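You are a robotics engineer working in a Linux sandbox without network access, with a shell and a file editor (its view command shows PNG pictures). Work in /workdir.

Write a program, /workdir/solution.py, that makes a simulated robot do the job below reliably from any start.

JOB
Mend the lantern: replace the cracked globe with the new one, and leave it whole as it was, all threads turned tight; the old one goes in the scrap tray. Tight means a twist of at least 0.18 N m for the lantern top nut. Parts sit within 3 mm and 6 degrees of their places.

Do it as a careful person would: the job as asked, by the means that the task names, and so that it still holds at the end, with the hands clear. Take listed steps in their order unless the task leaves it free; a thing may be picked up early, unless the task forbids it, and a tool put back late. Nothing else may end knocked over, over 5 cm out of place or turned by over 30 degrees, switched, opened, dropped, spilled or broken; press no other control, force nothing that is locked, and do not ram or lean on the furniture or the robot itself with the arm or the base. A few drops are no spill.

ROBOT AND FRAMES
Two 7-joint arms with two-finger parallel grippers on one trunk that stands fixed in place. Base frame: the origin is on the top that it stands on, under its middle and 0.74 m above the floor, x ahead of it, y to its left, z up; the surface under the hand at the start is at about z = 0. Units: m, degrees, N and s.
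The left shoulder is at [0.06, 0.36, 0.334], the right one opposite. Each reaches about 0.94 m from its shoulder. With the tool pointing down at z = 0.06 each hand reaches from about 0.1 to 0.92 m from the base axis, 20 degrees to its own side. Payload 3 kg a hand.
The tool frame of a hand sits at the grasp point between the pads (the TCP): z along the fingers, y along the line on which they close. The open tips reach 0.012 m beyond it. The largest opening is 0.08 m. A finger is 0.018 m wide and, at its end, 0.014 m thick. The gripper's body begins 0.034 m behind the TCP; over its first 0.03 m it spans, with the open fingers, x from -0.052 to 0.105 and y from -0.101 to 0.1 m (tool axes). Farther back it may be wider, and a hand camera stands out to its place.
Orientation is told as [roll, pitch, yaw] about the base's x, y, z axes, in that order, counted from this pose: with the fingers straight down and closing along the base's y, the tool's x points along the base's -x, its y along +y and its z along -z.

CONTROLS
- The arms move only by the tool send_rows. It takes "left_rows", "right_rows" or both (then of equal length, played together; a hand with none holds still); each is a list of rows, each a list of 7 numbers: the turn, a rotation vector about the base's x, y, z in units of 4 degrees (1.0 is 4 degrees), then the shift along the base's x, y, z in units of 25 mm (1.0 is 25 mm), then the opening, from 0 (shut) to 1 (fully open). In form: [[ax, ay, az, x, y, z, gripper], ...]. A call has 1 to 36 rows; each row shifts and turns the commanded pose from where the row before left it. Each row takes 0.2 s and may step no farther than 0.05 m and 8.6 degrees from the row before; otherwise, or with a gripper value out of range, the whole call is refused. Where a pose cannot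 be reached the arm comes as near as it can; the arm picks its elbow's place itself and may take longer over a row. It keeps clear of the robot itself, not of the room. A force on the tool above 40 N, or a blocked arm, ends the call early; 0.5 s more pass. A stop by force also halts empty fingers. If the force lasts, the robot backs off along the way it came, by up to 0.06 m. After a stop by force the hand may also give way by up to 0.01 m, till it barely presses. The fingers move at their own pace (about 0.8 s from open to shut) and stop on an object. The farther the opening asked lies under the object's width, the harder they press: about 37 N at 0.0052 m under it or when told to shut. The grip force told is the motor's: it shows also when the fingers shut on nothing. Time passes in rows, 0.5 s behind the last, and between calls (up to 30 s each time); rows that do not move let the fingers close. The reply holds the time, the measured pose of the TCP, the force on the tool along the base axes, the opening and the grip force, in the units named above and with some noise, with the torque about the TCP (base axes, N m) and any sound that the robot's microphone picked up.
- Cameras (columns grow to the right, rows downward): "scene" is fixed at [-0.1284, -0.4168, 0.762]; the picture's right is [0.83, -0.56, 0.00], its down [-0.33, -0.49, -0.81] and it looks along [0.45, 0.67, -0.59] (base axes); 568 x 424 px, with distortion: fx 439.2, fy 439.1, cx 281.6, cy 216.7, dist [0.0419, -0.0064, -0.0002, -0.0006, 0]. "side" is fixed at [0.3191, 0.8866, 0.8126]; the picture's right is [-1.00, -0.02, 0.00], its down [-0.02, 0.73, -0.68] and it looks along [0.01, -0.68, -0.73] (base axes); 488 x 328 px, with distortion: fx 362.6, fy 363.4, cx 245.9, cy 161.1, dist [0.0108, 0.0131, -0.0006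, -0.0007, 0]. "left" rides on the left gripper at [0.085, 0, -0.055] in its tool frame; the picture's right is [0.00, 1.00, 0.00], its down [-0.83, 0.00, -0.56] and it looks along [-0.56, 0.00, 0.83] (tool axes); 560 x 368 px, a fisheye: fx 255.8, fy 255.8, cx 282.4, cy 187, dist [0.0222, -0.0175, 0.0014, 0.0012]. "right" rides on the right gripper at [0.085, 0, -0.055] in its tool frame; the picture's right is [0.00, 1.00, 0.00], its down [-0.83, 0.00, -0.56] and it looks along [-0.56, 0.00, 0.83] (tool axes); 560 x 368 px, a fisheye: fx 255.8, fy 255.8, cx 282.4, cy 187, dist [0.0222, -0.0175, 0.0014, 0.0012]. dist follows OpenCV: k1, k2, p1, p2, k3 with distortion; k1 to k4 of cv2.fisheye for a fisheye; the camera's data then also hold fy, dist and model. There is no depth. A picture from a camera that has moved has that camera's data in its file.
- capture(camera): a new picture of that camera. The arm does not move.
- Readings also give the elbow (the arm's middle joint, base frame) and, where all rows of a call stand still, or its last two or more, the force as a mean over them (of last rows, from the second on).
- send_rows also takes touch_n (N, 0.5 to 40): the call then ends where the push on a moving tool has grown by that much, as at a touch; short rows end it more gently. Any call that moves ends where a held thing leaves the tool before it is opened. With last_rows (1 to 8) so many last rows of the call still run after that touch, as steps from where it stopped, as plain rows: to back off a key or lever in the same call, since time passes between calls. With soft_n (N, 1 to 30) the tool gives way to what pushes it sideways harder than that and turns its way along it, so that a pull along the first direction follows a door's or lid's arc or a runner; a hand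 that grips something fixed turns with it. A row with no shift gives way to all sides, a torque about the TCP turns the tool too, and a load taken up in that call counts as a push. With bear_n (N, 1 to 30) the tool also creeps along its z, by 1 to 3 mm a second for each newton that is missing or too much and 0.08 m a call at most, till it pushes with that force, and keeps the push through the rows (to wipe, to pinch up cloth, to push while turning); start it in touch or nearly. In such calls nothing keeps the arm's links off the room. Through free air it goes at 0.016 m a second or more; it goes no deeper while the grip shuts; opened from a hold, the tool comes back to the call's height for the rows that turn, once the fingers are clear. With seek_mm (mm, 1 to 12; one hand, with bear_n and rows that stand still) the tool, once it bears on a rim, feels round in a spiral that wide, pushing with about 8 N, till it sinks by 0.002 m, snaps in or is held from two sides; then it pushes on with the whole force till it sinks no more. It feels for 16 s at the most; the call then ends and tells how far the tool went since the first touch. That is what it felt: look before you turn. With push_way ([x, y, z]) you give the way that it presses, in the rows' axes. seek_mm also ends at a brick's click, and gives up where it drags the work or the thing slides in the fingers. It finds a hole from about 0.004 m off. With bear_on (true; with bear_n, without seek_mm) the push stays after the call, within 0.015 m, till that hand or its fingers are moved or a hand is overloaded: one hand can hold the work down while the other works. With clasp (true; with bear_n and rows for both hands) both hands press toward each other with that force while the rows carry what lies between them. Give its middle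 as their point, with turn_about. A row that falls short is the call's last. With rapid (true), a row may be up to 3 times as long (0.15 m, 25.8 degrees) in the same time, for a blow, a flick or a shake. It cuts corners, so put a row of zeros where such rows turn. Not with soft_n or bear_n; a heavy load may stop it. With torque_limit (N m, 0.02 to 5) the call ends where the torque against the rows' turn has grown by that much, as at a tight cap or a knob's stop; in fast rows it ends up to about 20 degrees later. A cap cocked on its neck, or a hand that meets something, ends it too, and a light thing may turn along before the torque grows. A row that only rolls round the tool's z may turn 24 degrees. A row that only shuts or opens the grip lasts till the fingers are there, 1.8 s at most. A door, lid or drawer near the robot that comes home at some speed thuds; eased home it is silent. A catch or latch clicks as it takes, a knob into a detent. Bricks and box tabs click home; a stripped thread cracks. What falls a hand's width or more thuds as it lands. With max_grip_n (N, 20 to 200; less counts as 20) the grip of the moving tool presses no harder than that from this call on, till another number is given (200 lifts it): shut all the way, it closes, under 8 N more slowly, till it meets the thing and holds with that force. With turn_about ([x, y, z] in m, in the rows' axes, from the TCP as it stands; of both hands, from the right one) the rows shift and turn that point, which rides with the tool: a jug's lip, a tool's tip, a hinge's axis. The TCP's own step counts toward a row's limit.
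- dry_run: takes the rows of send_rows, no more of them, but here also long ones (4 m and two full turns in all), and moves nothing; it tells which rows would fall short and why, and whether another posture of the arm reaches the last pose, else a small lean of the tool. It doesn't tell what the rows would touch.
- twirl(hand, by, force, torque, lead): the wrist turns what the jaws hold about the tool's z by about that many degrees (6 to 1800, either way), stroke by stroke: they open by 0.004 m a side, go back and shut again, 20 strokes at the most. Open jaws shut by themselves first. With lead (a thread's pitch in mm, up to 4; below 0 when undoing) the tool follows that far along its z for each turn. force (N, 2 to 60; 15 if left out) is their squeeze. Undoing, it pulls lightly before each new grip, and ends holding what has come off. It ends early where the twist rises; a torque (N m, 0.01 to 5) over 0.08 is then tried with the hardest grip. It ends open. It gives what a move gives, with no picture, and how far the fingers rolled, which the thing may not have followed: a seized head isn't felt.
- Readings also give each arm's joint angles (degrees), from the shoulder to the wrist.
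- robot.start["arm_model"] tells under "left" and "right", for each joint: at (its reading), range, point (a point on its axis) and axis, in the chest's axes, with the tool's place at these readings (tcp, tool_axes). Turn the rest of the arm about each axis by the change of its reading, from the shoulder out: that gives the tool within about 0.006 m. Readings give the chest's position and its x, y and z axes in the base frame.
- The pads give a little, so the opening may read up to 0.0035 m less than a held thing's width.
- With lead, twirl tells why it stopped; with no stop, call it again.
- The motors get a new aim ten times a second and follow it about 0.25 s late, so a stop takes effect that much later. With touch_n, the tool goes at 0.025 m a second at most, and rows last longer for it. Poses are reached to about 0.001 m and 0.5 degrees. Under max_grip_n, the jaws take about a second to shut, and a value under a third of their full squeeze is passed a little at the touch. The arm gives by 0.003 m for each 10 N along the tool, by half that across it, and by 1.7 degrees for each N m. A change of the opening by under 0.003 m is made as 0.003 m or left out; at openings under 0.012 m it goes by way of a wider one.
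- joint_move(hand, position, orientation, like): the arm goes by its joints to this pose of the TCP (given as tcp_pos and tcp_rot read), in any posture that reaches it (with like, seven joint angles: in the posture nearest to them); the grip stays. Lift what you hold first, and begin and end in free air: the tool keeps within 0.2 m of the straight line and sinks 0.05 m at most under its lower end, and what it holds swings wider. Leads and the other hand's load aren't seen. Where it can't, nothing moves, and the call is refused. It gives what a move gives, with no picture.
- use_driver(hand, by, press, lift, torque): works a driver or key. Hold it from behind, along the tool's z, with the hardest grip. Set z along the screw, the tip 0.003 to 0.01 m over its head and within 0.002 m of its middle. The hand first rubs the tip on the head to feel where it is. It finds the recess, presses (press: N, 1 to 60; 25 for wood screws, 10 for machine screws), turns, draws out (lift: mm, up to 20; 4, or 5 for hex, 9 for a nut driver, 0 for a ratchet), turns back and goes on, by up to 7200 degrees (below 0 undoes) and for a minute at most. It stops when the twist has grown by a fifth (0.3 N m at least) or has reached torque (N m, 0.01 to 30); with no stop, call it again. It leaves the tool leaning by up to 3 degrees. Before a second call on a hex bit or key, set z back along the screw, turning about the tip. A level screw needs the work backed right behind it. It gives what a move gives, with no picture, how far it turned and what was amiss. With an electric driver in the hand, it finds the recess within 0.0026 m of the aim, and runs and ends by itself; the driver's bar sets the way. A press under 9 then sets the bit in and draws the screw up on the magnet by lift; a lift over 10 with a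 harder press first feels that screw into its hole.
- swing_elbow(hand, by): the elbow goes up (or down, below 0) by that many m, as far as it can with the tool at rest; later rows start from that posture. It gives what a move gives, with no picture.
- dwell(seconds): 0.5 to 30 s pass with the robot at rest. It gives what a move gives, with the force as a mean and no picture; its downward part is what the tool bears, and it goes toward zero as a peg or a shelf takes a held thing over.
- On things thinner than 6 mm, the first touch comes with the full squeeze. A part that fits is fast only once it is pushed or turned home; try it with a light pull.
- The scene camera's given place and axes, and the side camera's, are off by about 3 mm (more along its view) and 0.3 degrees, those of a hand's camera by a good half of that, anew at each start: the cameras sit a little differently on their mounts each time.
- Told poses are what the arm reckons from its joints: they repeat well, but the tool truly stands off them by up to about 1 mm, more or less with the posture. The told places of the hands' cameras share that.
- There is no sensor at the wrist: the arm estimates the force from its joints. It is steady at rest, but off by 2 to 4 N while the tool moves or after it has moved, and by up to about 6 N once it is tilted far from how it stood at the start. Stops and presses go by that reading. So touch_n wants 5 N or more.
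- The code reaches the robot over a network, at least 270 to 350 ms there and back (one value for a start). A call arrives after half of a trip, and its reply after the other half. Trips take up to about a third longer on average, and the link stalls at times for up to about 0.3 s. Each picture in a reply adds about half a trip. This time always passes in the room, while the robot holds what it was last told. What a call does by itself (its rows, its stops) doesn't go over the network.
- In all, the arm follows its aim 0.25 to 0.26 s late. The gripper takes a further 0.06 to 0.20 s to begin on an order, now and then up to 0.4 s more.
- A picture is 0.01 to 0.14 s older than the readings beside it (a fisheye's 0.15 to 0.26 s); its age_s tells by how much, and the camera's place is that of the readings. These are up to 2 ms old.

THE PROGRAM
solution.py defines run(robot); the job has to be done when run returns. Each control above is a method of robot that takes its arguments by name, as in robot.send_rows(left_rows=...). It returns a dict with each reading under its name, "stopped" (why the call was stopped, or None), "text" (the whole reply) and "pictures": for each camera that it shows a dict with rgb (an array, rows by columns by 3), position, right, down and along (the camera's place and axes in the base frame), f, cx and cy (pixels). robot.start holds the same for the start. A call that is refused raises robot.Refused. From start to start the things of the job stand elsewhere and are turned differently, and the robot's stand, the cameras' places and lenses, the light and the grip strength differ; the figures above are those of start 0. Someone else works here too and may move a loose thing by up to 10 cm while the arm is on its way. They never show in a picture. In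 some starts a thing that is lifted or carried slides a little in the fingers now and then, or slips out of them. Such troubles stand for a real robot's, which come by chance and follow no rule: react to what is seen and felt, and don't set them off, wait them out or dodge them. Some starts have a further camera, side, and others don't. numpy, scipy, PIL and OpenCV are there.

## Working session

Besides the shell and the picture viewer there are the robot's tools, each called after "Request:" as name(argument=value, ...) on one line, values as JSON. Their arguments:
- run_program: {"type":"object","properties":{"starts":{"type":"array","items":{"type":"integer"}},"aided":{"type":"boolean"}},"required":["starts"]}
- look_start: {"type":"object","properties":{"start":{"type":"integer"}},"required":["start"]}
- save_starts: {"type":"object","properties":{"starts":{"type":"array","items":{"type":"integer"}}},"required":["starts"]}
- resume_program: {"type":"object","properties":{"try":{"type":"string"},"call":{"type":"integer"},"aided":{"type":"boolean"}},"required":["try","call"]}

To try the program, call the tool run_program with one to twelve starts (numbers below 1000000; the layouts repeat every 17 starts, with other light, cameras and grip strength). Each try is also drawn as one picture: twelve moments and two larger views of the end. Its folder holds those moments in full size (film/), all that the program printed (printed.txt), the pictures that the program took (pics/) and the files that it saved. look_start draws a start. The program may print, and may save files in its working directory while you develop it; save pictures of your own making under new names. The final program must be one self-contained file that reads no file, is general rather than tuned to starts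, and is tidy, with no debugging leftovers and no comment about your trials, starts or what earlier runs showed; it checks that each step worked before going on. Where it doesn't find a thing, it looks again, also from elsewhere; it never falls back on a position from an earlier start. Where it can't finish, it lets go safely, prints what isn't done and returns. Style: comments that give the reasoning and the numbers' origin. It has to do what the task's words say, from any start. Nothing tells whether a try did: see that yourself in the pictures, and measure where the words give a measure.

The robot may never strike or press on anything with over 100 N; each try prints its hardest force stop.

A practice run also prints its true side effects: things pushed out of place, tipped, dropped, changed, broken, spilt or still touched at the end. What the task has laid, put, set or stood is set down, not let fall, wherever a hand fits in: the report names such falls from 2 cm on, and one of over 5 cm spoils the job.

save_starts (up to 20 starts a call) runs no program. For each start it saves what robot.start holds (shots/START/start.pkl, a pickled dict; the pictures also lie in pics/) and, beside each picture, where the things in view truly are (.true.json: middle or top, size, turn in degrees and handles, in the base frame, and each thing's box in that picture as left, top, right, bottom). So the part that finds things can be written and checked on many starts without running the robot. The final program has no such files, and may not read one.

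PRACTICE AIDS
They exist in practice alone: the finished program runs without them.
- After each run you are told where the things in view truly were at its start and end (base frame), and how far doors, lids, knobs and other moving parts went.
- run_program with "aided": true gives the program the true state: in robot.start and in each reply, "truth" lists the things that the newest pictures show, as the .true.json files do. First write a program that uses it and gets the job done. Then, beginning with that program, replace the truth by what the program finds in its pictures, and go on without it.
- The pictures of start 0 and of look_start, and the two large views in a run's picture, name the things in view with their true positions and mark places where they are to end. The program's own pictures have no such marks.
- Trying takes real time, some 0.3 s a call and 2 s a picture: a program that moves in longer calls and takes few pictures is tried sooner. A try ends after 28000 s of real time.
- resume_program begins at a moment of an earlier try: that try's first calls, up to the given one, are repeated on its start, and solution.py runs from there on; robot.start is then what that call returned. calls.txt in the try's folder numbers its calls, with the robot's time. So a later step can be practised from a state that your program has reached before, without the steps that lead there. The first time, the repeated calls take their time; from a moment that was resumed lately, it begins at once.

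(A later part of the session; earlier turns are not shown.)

```bash
cd /workdir && ls runs | tail -80 | tr '\n' ' '; echo; for d in runs/03[4-9]*; do if grep -q "Not done" $d/printed.txt 2>/dev/null; then echo "== $d"; grep -E "Trying|Not done|While" $d/printed.txt | sort | uniq -c | head -8; fi; done; echo; cat runs/03[4-9]*/printed.txt | grep "slipped" | grep Trying | sort | uniq -c
```

```text
030_start77 030_start79 030_start81 030_start82 030_start97 031_start72 031_start83 031_start84 031_start85 031_start86 031_start87 031_start88 031_start89 031_start93 031_start94 031_start95 031_start96 032_start204 032_start205 032_start206 032_start207 032_start208 032_start209 032_start210 032_start211 032_start212 032_start94 032_start95 032_start96 033_start205 034_start213 034_start214 034_start215 034_start216 034_start217 034_start218 034_start219 034_start220 034_start221 034_start222 034_start223 034_start224 035_start220 036_start220 036_start223 036_start225 036_start226 036_start227 036_start228 036_start229 036_start230 036_start231 036_start232 036_start233 036_start96 037_start223 037_start234 037_start235 037_start236 037_start237 037_start238 037_start239 037_start240 037_start241 037_start242 037_start243 037_start244 038_start235 039_start1000 039_start1001 039_start1002 039_start1003 039_start1004 039_start1005 039_start1006 039_start1007 039_start1008 039_start1009 039_start1010 039_start1011 
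== runs/034_start220
      1 Not done, as again and again the ring is not where it was: the ring is not on the lantern; the hood is not on the lantern; the nut is not on the lantern; the nut is not tight.
      1 Trying again: the hood slipped out of the fingers.
      4 Trying again: the ring is not where it was.
      1 Trying again: the ring slipped out of the fingers.
== runs/034_start223
      1 Not done, as again and again the hood is nowhere to be seen: the hood is not on the lantern; the nut is not on the lantern; the nut is not tight.
      1 Trying again: the hand was stopped: the force on the tool passed its limit at 40 N (the readings are from after the stop).
      4 Trying again: the hood is nowhere to be seen.
      1 Trying again: the hood slipped out of the fingers.
== runs/036_start223
      1 Not done, as neither arm finds a way: the new globe is not on the lantern; the ring is not on the lantern; the hood is not on the lantern; the nut is not on the lantern; the nut is not tight.
      3 Trying again: the left hand finds no clear way to [0.33 0.16 0.05].
      1 Trying again: the new globe slipped out of the fingers.
      3 Trying again: the right hand finds no clear way to [0.33 0.16 0.05].
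== runs/039_start1001
      1 Not done, as again and again the ring is not where it was: the ring is not on the lantern; the hood is not on the lantern; the nut is not on the lantern; the nut is not tight.
      1 Trying again: the new globe is not where it was.
      6 Trying again: the ring is not where it was.
      1 Trying again: the ring slipped out of the fingers.

      7 Trying again: the hood slipped out of the fingers.
      3 Trying again: the new globe slipped out of the fingers.
      3 Trying again: the nut slipped out of the fingers.
      4 Trying again: the ring slipped out of the fingers.
```

```bash
cd /workdir && cat dev/build.sh dev/mkres.py dev/x_prop.py; head -c 1500 dev/x_state.py; echo; cat dev/t55.py; cat dev/full.py; cat dev/sh.sh
```

```text
#!/bin/bash
# build.sh            -> final solution ; build.sh x.py -> sources + proxy + experiment
cd /workdir; first=1; : > solution.py
for f in src/[a-y]_*.py; do [ $first = 1 ] || printf '\n\n' >> solution.py; first=0; cat $f >> solution.py; done
if [ -n "$1" ]; then printf '\n\n' >> solution.py; cat dev/proxy.py dev/trace.py >> solution.py; for x in "$@"; do cat dev/$x >> solution.py; done; fi
python3 -m py_compile solution.py
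# mkres.py RUN CALL -> dev/x_state.py : rebuilds the Job's state at the first STEP logged at that call
exec(open('/workdir/dev/t21.py').read().rsplit("if __name__",1)[0])
import sys,zlib,base64
run,call=sys.argv[1],int(sys.argv[2]); start=int(run.split('start')[1])
j=state(run,start,call)
for n in ('base','tray','new globe'): pass
st=pickle.load(open(f'/workdir/shots/{start%17}/start.pkl','rb'))
F=pickle.load(open(f'/workdir/runs/{run}/fits.pkl','rb')); m=[f for f in F if f['views'] and f['views'][0] and f['views'][0]<=call][-1]['mount']
keep={k:v for k,v in st.items() if k in('arm_model','chest position','chest axes')}
D=dict(keep=keep,side=j.arm.side,stack=j.stack,things={n:b.foot.tolist() for n,b in j.things.items()},mount=m.tolist(),readings={k:v for k,v in j.arm.readings.items() if k.startswith(('left_','right_'))},room=base64.b64encode(zlib.compress(np.packbits(j.room.solid).tobytes())).decode())
import json
open('/workdir/dev/x_state.py','w').write('import json,zlib,base64\n_D=json.loads(%r)\n'%json.dumps(D,default=lambda a:np.asarray(a).tolist())+'''
def restore(robot):
    robot.start={**_D['readings'],**_D['keep'],**robot.start}
    j=Job(robot)
    if j.arm.side!=_D['side']: j.arm,j.other=j.other,j.arm
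    j.stack=_D['stack']; j.things={n:Body({'base':BASE,'tray':TRAY}.get(n) or PARTS[n].shape,f) for n,f in _D['things'].items()}
    j.arm.mount.error=np.array(_D['mount']); j.arm.mount.known=True; j.overview=[1]; j.arm.idle_torques=[0.0]; j.arm.asked=j.arm.opening
    j.room.solid=np.unpackbits(np.frombuffer(zlib.decompress(base64.b64decode(_D['room'])),np.uint8)).reshape(j.room.solid.shape).astype(bool)
    return j
''')
print(D['stack'],D['things'])
def body(robot):
    j=restore(robot); j.missing='hood'; j.work(); print('done')
def run(robot):
    traced(robot,body)
import json,zlib,base64
_D=json.loads('{"keep": {"chest position": [-0.0, 0.0001, 0.3339], "chest axes": [[1.0, -0.0004, 0.0], [0.0004, 1.0, 0.0], [0.0, 0.0, 1.0]], "arm_model": {"left": {"at": [-1.23, -39.91, -3.65, 139.65, -2.36, 80.22, -3.68], "range": [[-164.0, 164.0], [-99.0, 99.0], [-164.0, 164.0], [6.0, 174.0], [-164.0, 164.0], [-33.0, 179.0], [-209.0, 119.0]], "point": [[0.06, 0.36, 0.0], [0.06, 0.36, 0.0], [-0.1427, 0.3556, 0.2424], [-0.0797, 0.3623, 0.2952], [0.3118, 0.3905, 0.3112], [0.3118, 0.3905, 0.3112], [0.3996, 0.396, 0.2042]], "axis": [[0.0, 0.0, -1.0], [-0.0215, 0.9998, 0.0], [0.6414, 0.0138, -0.7671], [-0.0702, 0.9967, -0.0408], [-0.9835, -0.0623, 0.17], [-0.0633, 0.998, -0.0003], [0.0, 0.0003, 1.0]], "slides": [false, false, false, false, false, false, false], "tcp": [0.3996, 0.396, 0.1042], "tool_axes": [[-1.0, 0.0008, 0.0], [0.0008, 1.0, -0.0003], [0.0, -0.0003, -1.0]]}, "right": {"at": [34.14, -2.8, 4.69, 110.36, 0.26, 72.44, 38.76], "range": [[-164.0, 164.0], [-99.0, 99.0], [-164.0, 164.0], [6.0, 174.0], [-164.0, 164.0], [-33.0, 179.0], [-209.0, 119.0]], "point": [[0.06, -0.36, 0.0], [0.06, -0.36, 0.0], [0.0472, -0.3687, 0.3157], [0.1114, -0.317, 0.3197], [0.4161, -0.072, 0.2824],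 [0.4161, -0.072, 0.2824], [0.4847, -0.0169, 0.1754]], "axis": [[0.0, 0.0, 1.0], [-0.5612, 0.8277, 0.0], [-0.0405, -0.0274, 0.9988], [-0.6269, 0.7791, -0.004], [0.7435, 0.5967, -0.3018], [-0.6258, 0.78, 0.0003], [-0.0002, 0.0002, -1.0]], "slides": [false, false, false, false,
exec(open('/workdir/dev/use.py').read())
F=pickle.load(open('/workdir/runs/034_start220/fits.pkl','rb')); mt=Mount(); mt.error=[f for f in F if f['views'] and f['views'][0]==441][0]['mount']
V=[ldv(f'/workdir/runs/034_start220/v{k:04d}.pkl',mt) for k in (441,445,449,453,459)]
out=[(22,0),(22,12),(29,12),(29,15),(24.5,15),(24.5,21)]
for rims in ([(29,15),(24.5,21)],[(29,15),(24.5,21),(3.4,15)],[(29,15),(24.5,21),(23,21)],[(29,15),(25,21)],[(29,15),(24,21)],[(29,15),(24.5,21),(22.5,21)]):
    S=Shape(out,rims=rims,bore=22)
    f=fit(V[:4],[Body(S,[0.535,-0.157,0])],[0.01,0.01,0.0006,0,0,0],reaches=(12,8,4,2.5,2)); g=fit(V[4:],[f.body],RESTING)
    print(rims,'%.2f'%f.share,f.count,f.body.foot*1e3,'close %.2f'%g.share,g.count,g.body.foot*1e3)
S=Shape(out,rims=[(29,15),(24.5,21),(3.4,15)],bore=22); f=fit(V,[Body(S,[0.535,-0.157,0])],RESTING)
tile([overlay(v,[f.body],size=380) for v in V[::2]]+[cv2.resize(cv2.getRectSubPix(V[4].rgb[:,:,::-1].astype(np.uint8),(150,150),tuple(map(float,V[4].project(f.body.middle)))),(380,380),interpolation=cv2.INTER_CUBIC)],4)
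j=Job(FakeRobot(pickle.load(open('/workdir/shots/0/start.pkl','rb'))))
for g,t in((j.arm,j.other),(j.other,j.arm)):
    o=heading_of(g.shoulder-t.shoulder)
    for M in ([0.4,0,0.42],[0.45,0,0.42],[0.5,0,0.42],[0.55,0,0.42]):
        M=np.array(M); q,r=g.inverse(M,tool_axes(o,90)); s='%s %s give %s %d'%(g.side,M,np.degrees(q).round(),r)
        for roll in (1,-1):
            ax=turn(roll*np.pi/2*level(o))@tool_axes(o+180,90); q,r=t.inverse(M-0.1*level(o),ax); q2,r2=t.inverse(M,ax,q); s+=' | take%+d %s %d %d'%(roll,np.degrees(q).round(),r,r2)
        print(s)
_run=run
_next=Job.next_step
def _ns(s):
    st=_next(s); r=_R[0]
    r.log('STEP',getattr(st,'__name__',None),s.arm.side,'held',s.held,'stack',s.stack,'trouble',repr(s.trouble),{n:np.round(b.foot*1e3,1).tolist() for n,b in s.things.items()})
    return st
Job.next_step=_ns
_lower=Job.lower
def _lw(s,foot):
    h=_lower(s,foot); _R[0].log('LOWER',s.held,'%.1f'%(h*1e3),'in_hand',s.in_hand.foot*1e3); return h
Job.lower=_lw
_sn=Job.sight_nut
def _snn(s,h):
    x=_sn(s,h); T=_R[0].truth
    _R[0].log('NUT %.2f'%(x*1e3),*(['true %.1f'%(T['lantern top nut']['centre'][2]*1e3-193.5),'yaw nut %d hood %d base %d'%(T['lantern top nut']['yaw'],T['lantern hood']['yaw'],T['gas lantern base']['yaw']),T['gas lantern base']['centre'][:2]] if 'lantern top nut' in T and 'gas lantern base' in T else [])); return x
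Job.sight_nut=_snn
def run(robot):
    traced(robot,_run)
#!/bin/bash
# sh.sh RUN lo hi [regex]
T="${T:-new}" python3 /workdir/dev/short.py $1 "${4:-^[0-9]|fit|LOWER}" $2 $3 | grep -v 'dry every' | sed -E 's/ tilt \[.*//; s/ F \[[^]]*\] Mz [^ ]*//' | cut -c1-${W:-150}
```

```bash
cd /workdir && for s in 1000 1001 1002 1003 1004 1005 1006 1007 1008 1009 1010 1011; do echo "== $s"; cat runs/039_start$s/printed.txt | cut -c1-170; done; ls runs/039_start1002; head -5 runs/039_start1002/calls.txt
```

```text
== 1000
Trying again: the nut slipped out of the fingers.
The nut is tight: it stood a twist of 0.28 and then of 0.22 N m.
Trying again: the old globe is not where it was.
Done: the lantern is whole with the new globe, and the old globe is in the tray.
== 1001
Trying again: the new globe is not where it was.
Trying again: the ring slipped out of the fingers.
Trying again: the ring is not where it was.
Trying again: the ring is not where it was.
Trying again: the ring is not where it was.
Trying again: the ring is not where it was.
Trying again: the ring is not where it was.
Trying again: the ring is not where it was.
Not done, as again and again the ring is not where it was: the ring is not on the lantern; the hood is not on the lantern; the nut is not on the lantern; the nut is not t
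== 1002
Trying again: the hand was stopped: the force on the tool passed its limit at 40 N (the readings are from after the stop).
Trying again: the hood slipped out of the fingers.
The nut is tight: it stood a twist of 0.23 and then of 0.30 N m.
Done: the lantern is whole with the new globe, and the old globe is in the tray.
== 1003
Trying again: the new globe is not where it was.
Trying again: the hand was stopped: the force on the tool passed its limit at 40 N (the readings are from after the stop).
The nut is tight: it stood a twist of 0.24 and then of 0.32 N m.
Done: the lantern is whole with the new globe, and the old globe is in the tray.
== 1004
The nut is tight: it stood a twist of 0.33 and then of 0.65 N m.
Done: the lantern is whole with the new globe, and the old globe is in the tray.
== 1005
The nut is tight: it stood a twist of 0.30 and then of 0.29 N m.
Done: the lantern is whole with the new globe, and the old globe is in the tray.
== 1006
The nut is tight: it stood a twist of 0.26 and then of 0.33 N m.
Done: the lantern is whole with the new globe, and the old globe is in the tray.
== 1007
The nut is tight: it stood a twist of 0.28 and then of 0.32 N m.
Done: the lantern is whole with the new globe, and the old globe is in the tray.
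== 1008
Trying again: the right hand finds no clear way to [0.38 0.3  0.06].
Trying again: the hood is not where it was.
The nut is tight: it stood a twist of 0.29 and then of 0.38 N m.
Done: the lantern is whole with the new globe, and the old globe is in the tray.
== 1009
Trying again: the new globe is not where it was.
The nut is tight: it stood a twist of 0.31 and then of 0.28 N m.
Done: the lantern is whole with the new globe, and the old globe is in the tray.
== 1010
The nut is tight: it stood a twist of 0.26 and then of 0.31 N m.
Done: the lantern is whole with the new globe, and the old globe is in the tray.
== 1011
Trying again: the hand was stopped: the force on the tool passed its limit at 40 N (the readings are from after the stop).
Trying again: the ring is not where it was.
The nut is tight: it stood a twist of 0.28 and then of 0.34 N m.
Done: the lantern is whole with the new globe, and the old globe is in the tray.
calls.txt
film
film.png
pics
printed.txt
solution.py
1 0.3 s dry_run
2 0.7 s dry_run
3 2.7 s send_rows
4 3.0 s dry_run
5 4.0 s send_rows
```

```bash
cd /workdir && cat dev/use.py dev/t48.py dev/t21.py dev/proxy.py dev/trace.py | cut -c1-260
```

```text
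import glob,pickle,os
_src=''.join(open(f).read()+'\n\n' for f in sorted(glob.glob('/workdir/src/[a-y]_*.py')))
exec(compile(_src,'src','exec'),globals())
np.set_printoptions(precision=2,suppress=True,linewidth=200)
def rpy2R(rpy): return Rotation.from_euler('xyz',rpy,degrees=True).as_matrix()@FINGERS_DOWN
def ldv(f,mount=None,h='right'):
    d=pickle.load(open(f,'rb')); s=d['state']
    hand=(np.array(s[h+'_tcp_pos']),rpy2R(s[h+'_tcp_rot']),s[h+'_grip_width']) if h+'_tcp_pos' in s else None
    v=View(d['pic'],mount,hand); v.truth=d['truth']; return v
def overlay(v,bodies,others=(),sc=3,pad=12,reach=2,size=None):
    px=[];fo=[]
    for b in bodies:
        p,w,k=outline_points(v,b,[*bodies,*others])
        if len(p): px.append(v.project(p)); f,a,c=find_edges(v,p,w,k,reach); fo.append((np.linalg.norm(f-px[-1],axis=1)<0.8)&(c>6))
    if not px: return cv2.resize(v.rgb[:,:,::-1].astype(np.uint8),(size or 400,size or 400))
    px=np.concatenate(px); ok=np.concatenate(fo); lo=np.maximum(px.min(0)-pad,0).astype(int); hi=(px.max(0)+pad).astype(int)
    im=v.rgb[lo[1]:hi[1],lo[0]:hi[0],::-1].astype(np.uint8)
    if size: sc=size/max(im.shape[:2])
    im=cv2.resize(im,None,fx=sc,fy=sc,interpolation=cv2.INTER_CUBIC)
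    for p,o in zip(px,ok): cv2.circle(im,tuple(np.round(((p-lo+0.5)*sc-0.5)*16).astype(int)),20,(0,255,0) if o else (0,0,255),-1,cv2.LINE_AA,4)
    return im
def tile(ims,cols,out='/workdir/dev/a.png'):
    H=max(i.shape[0] for i in ims); W=max(i.shape[1] for i in ims)
    ims=[cv2.copyMakeBorder(i,0,H-i.shape[0],0,W-i.shape[1],0) for i in ims]
    while len(ims)%cols: ims.append(ims[0]*0)
    cv2.imwrite(out,np.vstack([np.hstack(ims[i:i+cols]) for i in range(0,len(ims),cols)]))
class FakeRobot:
    def __init__(s,start): s.start=start
def replay(run,start,upto=10**9,side='right'):
    """A Job with the room carved from a run's pictures."""
    st=pickle.load(open(f'/workdir/shots/{start%17}/start.pkl','rb')); j=Job(FakeRobot(st))
    for p in st['pictures'].values():
        if p.get('model')!='fisheye': j.room.carve(View(p))
    for f in sorted(glob.glob(f'/workdir/runs/{run}/v*.pkl')):
        if int(f[-8:-4])>upto: break
        d=pickle.load(open(f,'rb')); s=d['state']; h=min(('left','right'),key=lambda h:np.linalg.norm(np.array(s[h+'_tcp_pos'])-d['pic']['position']))
        j.room.carve(ldv(f,None,h)); j.arm.readings.update(s)
    j.arm.aim=j.arm.pose
    for n,k,sh in(('base','gas lantern base',BASE),('new globe','new globe',NEW_GLOBE),('tray','scrap tray',TRAY)):
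        t=d['truth'][k]; j.things[n]=Body(sh,np.array(t['centre'])*[1,1,0]); j.room.forget(j.things[n].foot,sh.radius+0.025)
    return j
def show_room(j):
    j.room.gap(np.zeros((1,3))); H=((j.room.gaps<0)*j.room.points[...,2]).max(2)
    return cv2.resize(cv2.applyColorMap((H/0.28*255).astype(np.uint8)[::-1,::-1],cv2.COLORMAP_JET),None,fx=5,fy=5,interpolation=0)
exec(open("/workdir/dev/t26.py").read().rsplit("if __name__",1)[0])
_f=fit
def fit(*a,**k):
    f=_f(*a,**k); print('   ',int(np.count_nonzero(a[2])),'%.2f'%f.share,f.count,'w %.1f'%f.weight,(f.body.middle*1e3).round(1),'lean %.1f'%f.body.lean); return f
for r in sys.argv[1:]: print(one(r))
exec(open('/workdir/dev/use.py').read())
import re,ast
def state(run,start,upto):
    j=replay(run,start,upto); n=0
    for l in open(f'/workdir/runs/{run}/log.txt'):
        if l[:1].isdigit(): n=int(l.split()[0])
        if n>upto: break
        if l.startswith('STEP'): last=l
    m=re.match(r"STEP (\S+) (\w+) held (.*?) stack (\[.*?\]) trouble (.*?) (\{.*)",last)
    if m[2]!=j.arm.side: j.arm,j.other=j.other,j.arm
    j.stack=ast.literal_eval(m[4]); j.things={n:Body({'base':BASE,'tray':TRAY}.get(n) or PARTS[n].shape,np.array(f)*MM) for n,f in ast.literal_eval(m[6]).items()}
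    j.arm.aim=j.arm.pose
    return j
def why(j,pose,rise,opening,ignore):
    joints=[None]; mg=99
    poses=[(pose[0]+s*rise*UP,pose[1]) for s in (0,0.4,1)]
    for p,a in poses:
        q,r=j.arm.inverse(p,a,joints[-1]); joints.append(q); mg=min(mg,r)
    return '%d/%d'%(mg,1e3*j.clearance(poses,joints[1:],opening,ignore))
def who(j,pose,rise,opening,ignore):
    joints=[None]; mg=99; poses=[(pose[0]+s*rise*UP,pose[1]) for s in (0,0.4,1)]
    for p,a in poses:
        q,r=j.arm.inverse(p,a,joints[-1]); joints.append(q); mg=min(mg,r)
    hand=hand_spheres(opening); S=np.vstack([np.column_stack([p+hand[:,:3]@a.T,hand[:,3]]) for p,a in poses]+[j.arm.link_spheres(q) for q in joints[1:]])
    m,r=S[:,:3],S[:,3]; o=j.other.link_spheres(j.other.joints,whole=True)
    G={'room':j.room.gap(m),'other':(np.linalg.norm(m[:,None]-o[:,:3],axis=-1)-o[:,3]-0.02).min(1),'table':np.where(r>0.0125,m[:,2],1)}
    G.update({n:b.gap(m) for n,b in j.things.items() if n not in ignore}); out=[]
    for n,g in G.items():
        g=g-r; i=g.argmin()
        if g[i]<0.012: out.append('%s %d @%s'%(n,g[i]*1e3,(hand[i%len(hand)]*1e3).round().astype(int).tolist() if i<3*len(hand) else 'link'))
    return 'q%d '%mg+'; '.join(out)
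if __name__=='__main__':
    j=state('028_start61',61,547); print(np.degrees(j.arm.limits).T, np.degrees(j.other.limits).T)
    for sl in (0,15): print(sl,[why(j,p,0.05,0.058,['hood']) for p in j.grips('hood',[sl])])
    a=show_room(j)
    j=state('028_start52',52,519)
    for sl in (-25,-15,0,15,30,45,50): print(sl,[why(j,p,0.05,0.07,['ring']) for p in j.grips('ring',[sl])])
    b=show_room(j)
    j=state('028_start56',56,480); c=show_room(j)
    tile([a,b,c],3)
# ---- development only: records calls, pictures and truth ----
import pickle as _pk, time as _time
class Proxy:
    def __init__(s,r):
        s._r=r; s.start=r.start; s.Refused=r.Refused; s.truth={}; s.n=0; s.last=dict(r.start); s.f=open('log.txt','w'); s.tag=''; s._note(r.start); s.fresh={}
    def _note(s,rep):
        s.last.update({k:v for k,v in rep.items() if k.startswith(('left_','right_')) or k=='t'})
        s.fresh={th['name']:th for th in (rep.get('truth') or []) if 'centre' in th}
        s.truth.update(s.fresh)
    def log(s,*a): print(*a,file=s.f,flush=True)
    def __getattr__(s,name):
        def f(**k):
            s.n+=1
            try: rep=getattr(s._r,name)(**k)
            except Exception as e: s.log(s.n,name,'EXC',repr(e)); raise
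            s._note(rep); l=s.last
            h=k.get('hand') or k.get('camera') or ('left' if 'left_rows' in k else 'right')
            opts={a:b for a,b in k.items() if not a.endswith('_rows') and a not in('hand','like','position','orientation')}
            extra=' | '.join(x for x in rep['text'].split('\n') if not x.startswith(('left_','right_','chest','t:')) and 'joints allow' not in x and 'stops so far' not in x)
            if name=='capture':
                _pk.dump(dict(pic=rep['pictures'][h],state={a:b for a,b in l.items() if a not in('pictures','arm_model','truth')},truth=dict(s.truth),fresh=s.fresh),open(f'v{s.n:04d}.pkl','wb'))
                s.log(s.n,'capture',h,{n.split()[-1] if 'globe' not in n else n[:3]:(*[round(x*1e3) for x in t['centre']],int(t['yaw']),t['tilt']) for n,t in s.fresh.items() if n not in('leaflet','potted parsley')})
            elif name=='dry_run': s.log(s.n,'dry',extra[:200])
            else: s.log(s.n,f"t{l['t']}",name,h[0],len(k.get(h+'_rows',[])),opts or '',l[h+'_tcp_pos'],l[h+'_tcp_rot'],'F',l[h+'_force'],'Mz',l[h+'_moment'][2],'w',l[h+'_grip_width'],l[h+'_grip_force'],'q',[round(x) for x in l[h+'_joint angles']],extra[:260])
            return rep
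        return f
np.set_printoptions(precision=2,suppress=True,linewidth=200)
_fit=fit; _R=[None]
def fit(views,bodies,slack,*a,**k):
    f=_fit(views,bodies,slack,*a,**k); nm={id(v):n for n,v in globals().items() if isinstance(v,Shape)}
    if _R[0]: _R[0].log('   fit',[nm.get(id(b.shape)) for b in bodies],'dof',int(np.count_nonzero(slack)),'share %.2f'%f.share,f.count,'at',f.body.foot*1e3,'d',(f.body.foot-bodies[0].foot)*1e3,'tilt',np.degrees(f.body.axis[:2]),'sd',f.spread[:3]*1e3)
    if _R[0]: _F.append(dict(views=[getattr(v,'n',None) for v in views],shapes=[nm.get(id(b.shape)) for b in f.bodies],poses=[(b.foot,b.axis) for b in f.bodies],slack=list(slack),share=f.share,mount=views[0].mount.error.copy(),others=[(nm.get(id(b.shape)),b.fo
    return f
_F=[]
_look=Arm.look
def _lk(s):
    v=_look(s); v.n=_R[0].n; return v
Arm.look=_lk
import traceback as _tb
def traced(robot,body):
    r=Proxy(robot); _R[0]=r
    try: body(r)
    except Exception as e: r.log(_tb.format_exc()); print('EXC',repr(e)[:300])
    _pk.dump(_F,open('fits.pkl','wb'))
```

```bash
cd /workdir && grep -l "passed its limit at 40" runs/03[4-7]*/log.txt; for f in $(grep -l "passed its limit at 40" runs/03[67]*/log.txt); do echo "== $f"; grep -B4 -m1 "passed its limit at 40" $f | cut -c1-230; done; cat dev/t26.py; grep -v "send_rows$\|dry_run$\|capture$" runs/039_start1002/calls.txt | head -20
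```

```text
runs/034_start217/log.txt
runs/034_start222/log.txt
runs/034_start223/log.txt
runs/036_start228/log.txt
runs/037_start238/log.txt
== runs/036_start228/log.txt
632 t1033.8 send_rows r 1  [0.3092, 0.0759, 0.2064] [0.1, -0.3, 23.2] F [-2.0, -2.7, 15.4] Mz 0.03 w 0.0241 32.0 q [58, 3, 2, 136, 0, 41, 37] 
633 t1034.8 send_rows r 1  [0.3091, 0.0758, 0.2063] [0.1, -0.4, 16.4] F [-1.2, -2.3, 13.2] Mz 0.03 w 0.0241 31.8 q [58, 3, 2, 136, 0, 41, 44] 
634 t1035.9 send_rows r 1  [0.3092, 0.0758, 0.2063] [0.1, -0.3, 9.4] F [-0.5, -2.1, 13.9] Mz -0.02 w 0.0241 32.0 q [58, 3, 2, 136, 0, 41, 51] 
635 t1036.9 send_rows r 1  [0.3092, 0.0759, 0.2063] [0.1, -0.2, 2.1] F [-2.3, -2.3, 14.2] Mz 0.03 w 0.0241 32.2 q [58, 3, 2, 136, 0, 41, 58] 
636 t1038.2 send_rows r 1  [0.3092, 0.0759, 0.2064] [0.2, -0.3, -1.6] F [3.5, -0.6, -0.2] Mz 0.07 w 0.0241 31.9 q [58, 3, 2, 136, 0, 41, 62] stopped in row 1 (right hand): the force on the tool passed its limit at 40 N (the readin
== runs/037_start238/log.txt
93 t112.2 send_rows r 1  [0.3299, 0.1873, 0.2061] [0.2, -0.3, 15.4] F [0.9, -6.7, 14.6] Mz -0.24 w 0.024 31.7 q [59, 19, 5, 113, -2, 48, 50] 
94 t113.3 send_rows r 1  [0.33, 0.1872, 0.2062] [0.1, -0.2, 22.6] F [1.9, -8.0, 17.2] Mz -0.24 w 0.024 32.0 q [60, 19, 4, 113, -2, 48, 42] 
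95 t114.3 send_rows r 1  [0.3304, 0.1865, 0.2064] [0.1, -0.4, 29.5] F [1.5, -7.4, 17.4] Mz -0.28 w 0.024 32.0 q [59, 19, 5, 113, -2, 48, 36] 
96 t115.3 send_rows r 1  [0.3305, 0.1871, 0.2066] [-0.1, -0.3, 36.5] F [1.1, -8.6, 16.5] Mz -0.23 w 0.024 32.5 q [58, 19, 6, 113, -3, 48, 29] 
97 t116.3 send_rows r 1  [0.3308, 0.1862, 0.2063] [0.0, -0.3, 36.3] F [0.0, -3.7, 1.5] Mz -0.11 w 0.024 31.9 q [58, 19, 6, 113, -3, 48, 29] stopped in row 1 (right hand): the force on the tool passed its limit at 40 N (the reading
exec(open('/workdir/dev/t21.py').read().split("if __name__")[0])
import sys,time
KEY={'nut':'lantern top nut','hood':'lantern hood','ring':None,'new globe':'new globe','old globe':None,'base':'gas lantern base'}
def side(f):
    d=pickle.load(open(f,'rb')); s=d['state']; return min(('left','right'),key=lambda h:np.linalg.norm(np.array(s[h+'_tcp_pos'])-d['pic']['position']))
def one(run):
    L=open(f'/workdir/runs/{run}/log.txt').read().split('\n'); F=pickle.load(open(f'/workdir/runs/{run}/fits.pkl','rb')); out=[]
    n=0; cur=None; name=None; jobs=[]
    for l in L:
        if l[:1].isdigit():
            n=int(l.split()[0])
            if cur is not None and ' capture ' in l: cur[2].append(n)
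        if l.startswith('STEP'):
            m=re.search(r"Unfinished\('the (.*?) (is not where|slipped)",l)
            if m: name=m[1]
            cur=None
            if l.split()[1]=='search': cur=[name,n,[],l]; jobs.append(cur)
    for name,n,vs,l in [x for x in jobs if x[2]]:
        m=re.match(r"STEP (\S+) (\w+) held (.*?) stack (\[.*?\]) trouble (.*?) (\{.*)",l)
        j=Job(FakeRobot(pickle.load(open('/workdir/shots/0/start.pkl','rb'))))
        j.stack=ast.literal_eval(m[4]); j.things={k:Body({'base':BASE,'tray':TRAY}.get(k) or PARTS[k].shape,np.array(f)*MM) for k,f in ast.literal_eval(m[6]).items()}
        mt=Mount(); mt.error=[f for f in F if f['views'] and f['views'][0]==vs[0]][0]['mount']
        V=[ldv(f'/workdir/runs/{run}/v{k:04d}.pkl',mt,m[2]) for k in vs[:4]]; t=time.time()
        last=j.things[name].middle; ok=j.spot(name,V,Plan(last,0.2)); T=V[-1].truth
        key=[k for k in T if {'old globe':'cracked','base':'base'}.get(name,name) in k and (name!='new globe' or 'new' in k)][0]
        out.append('%s %d %s was %s -> %s %s true %s %.0fs'%(run,n,name,(last[:2]*1e3).round(),ok,(j.things[name].middle*1e3).round(),T[key]['centre'],time.time()-t))
    return '\n'.join(out)
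if __name__=='__main__':
    from multiprocessing import Pool
    runs=[r.split('/')[-2] for r in sorted(glob.glob('/workdir/runs/%s_start*/fits.pkl'%sys.argv[1]))]
    with Pool(2) as p: print(*[x for x in p.map(one,runs) if x],sep='\n')
8 9.0 s joint_move
25 26.8 s swing_elbow
153 204.4 s swing_elbow
169 236.3 s swing_elbow
185 267.1 s swing_elbow
200 298.7 s swing_elbow
217 330.3 s swing_elbow
232 360.5 s swing_elbow
247 389.8 s swing_elbow
264 420.9 s swing_elbow
359 554.9 s swing_elbow
370 571.2 s swing_elbow
670 1050.4 s swing_elbow
```

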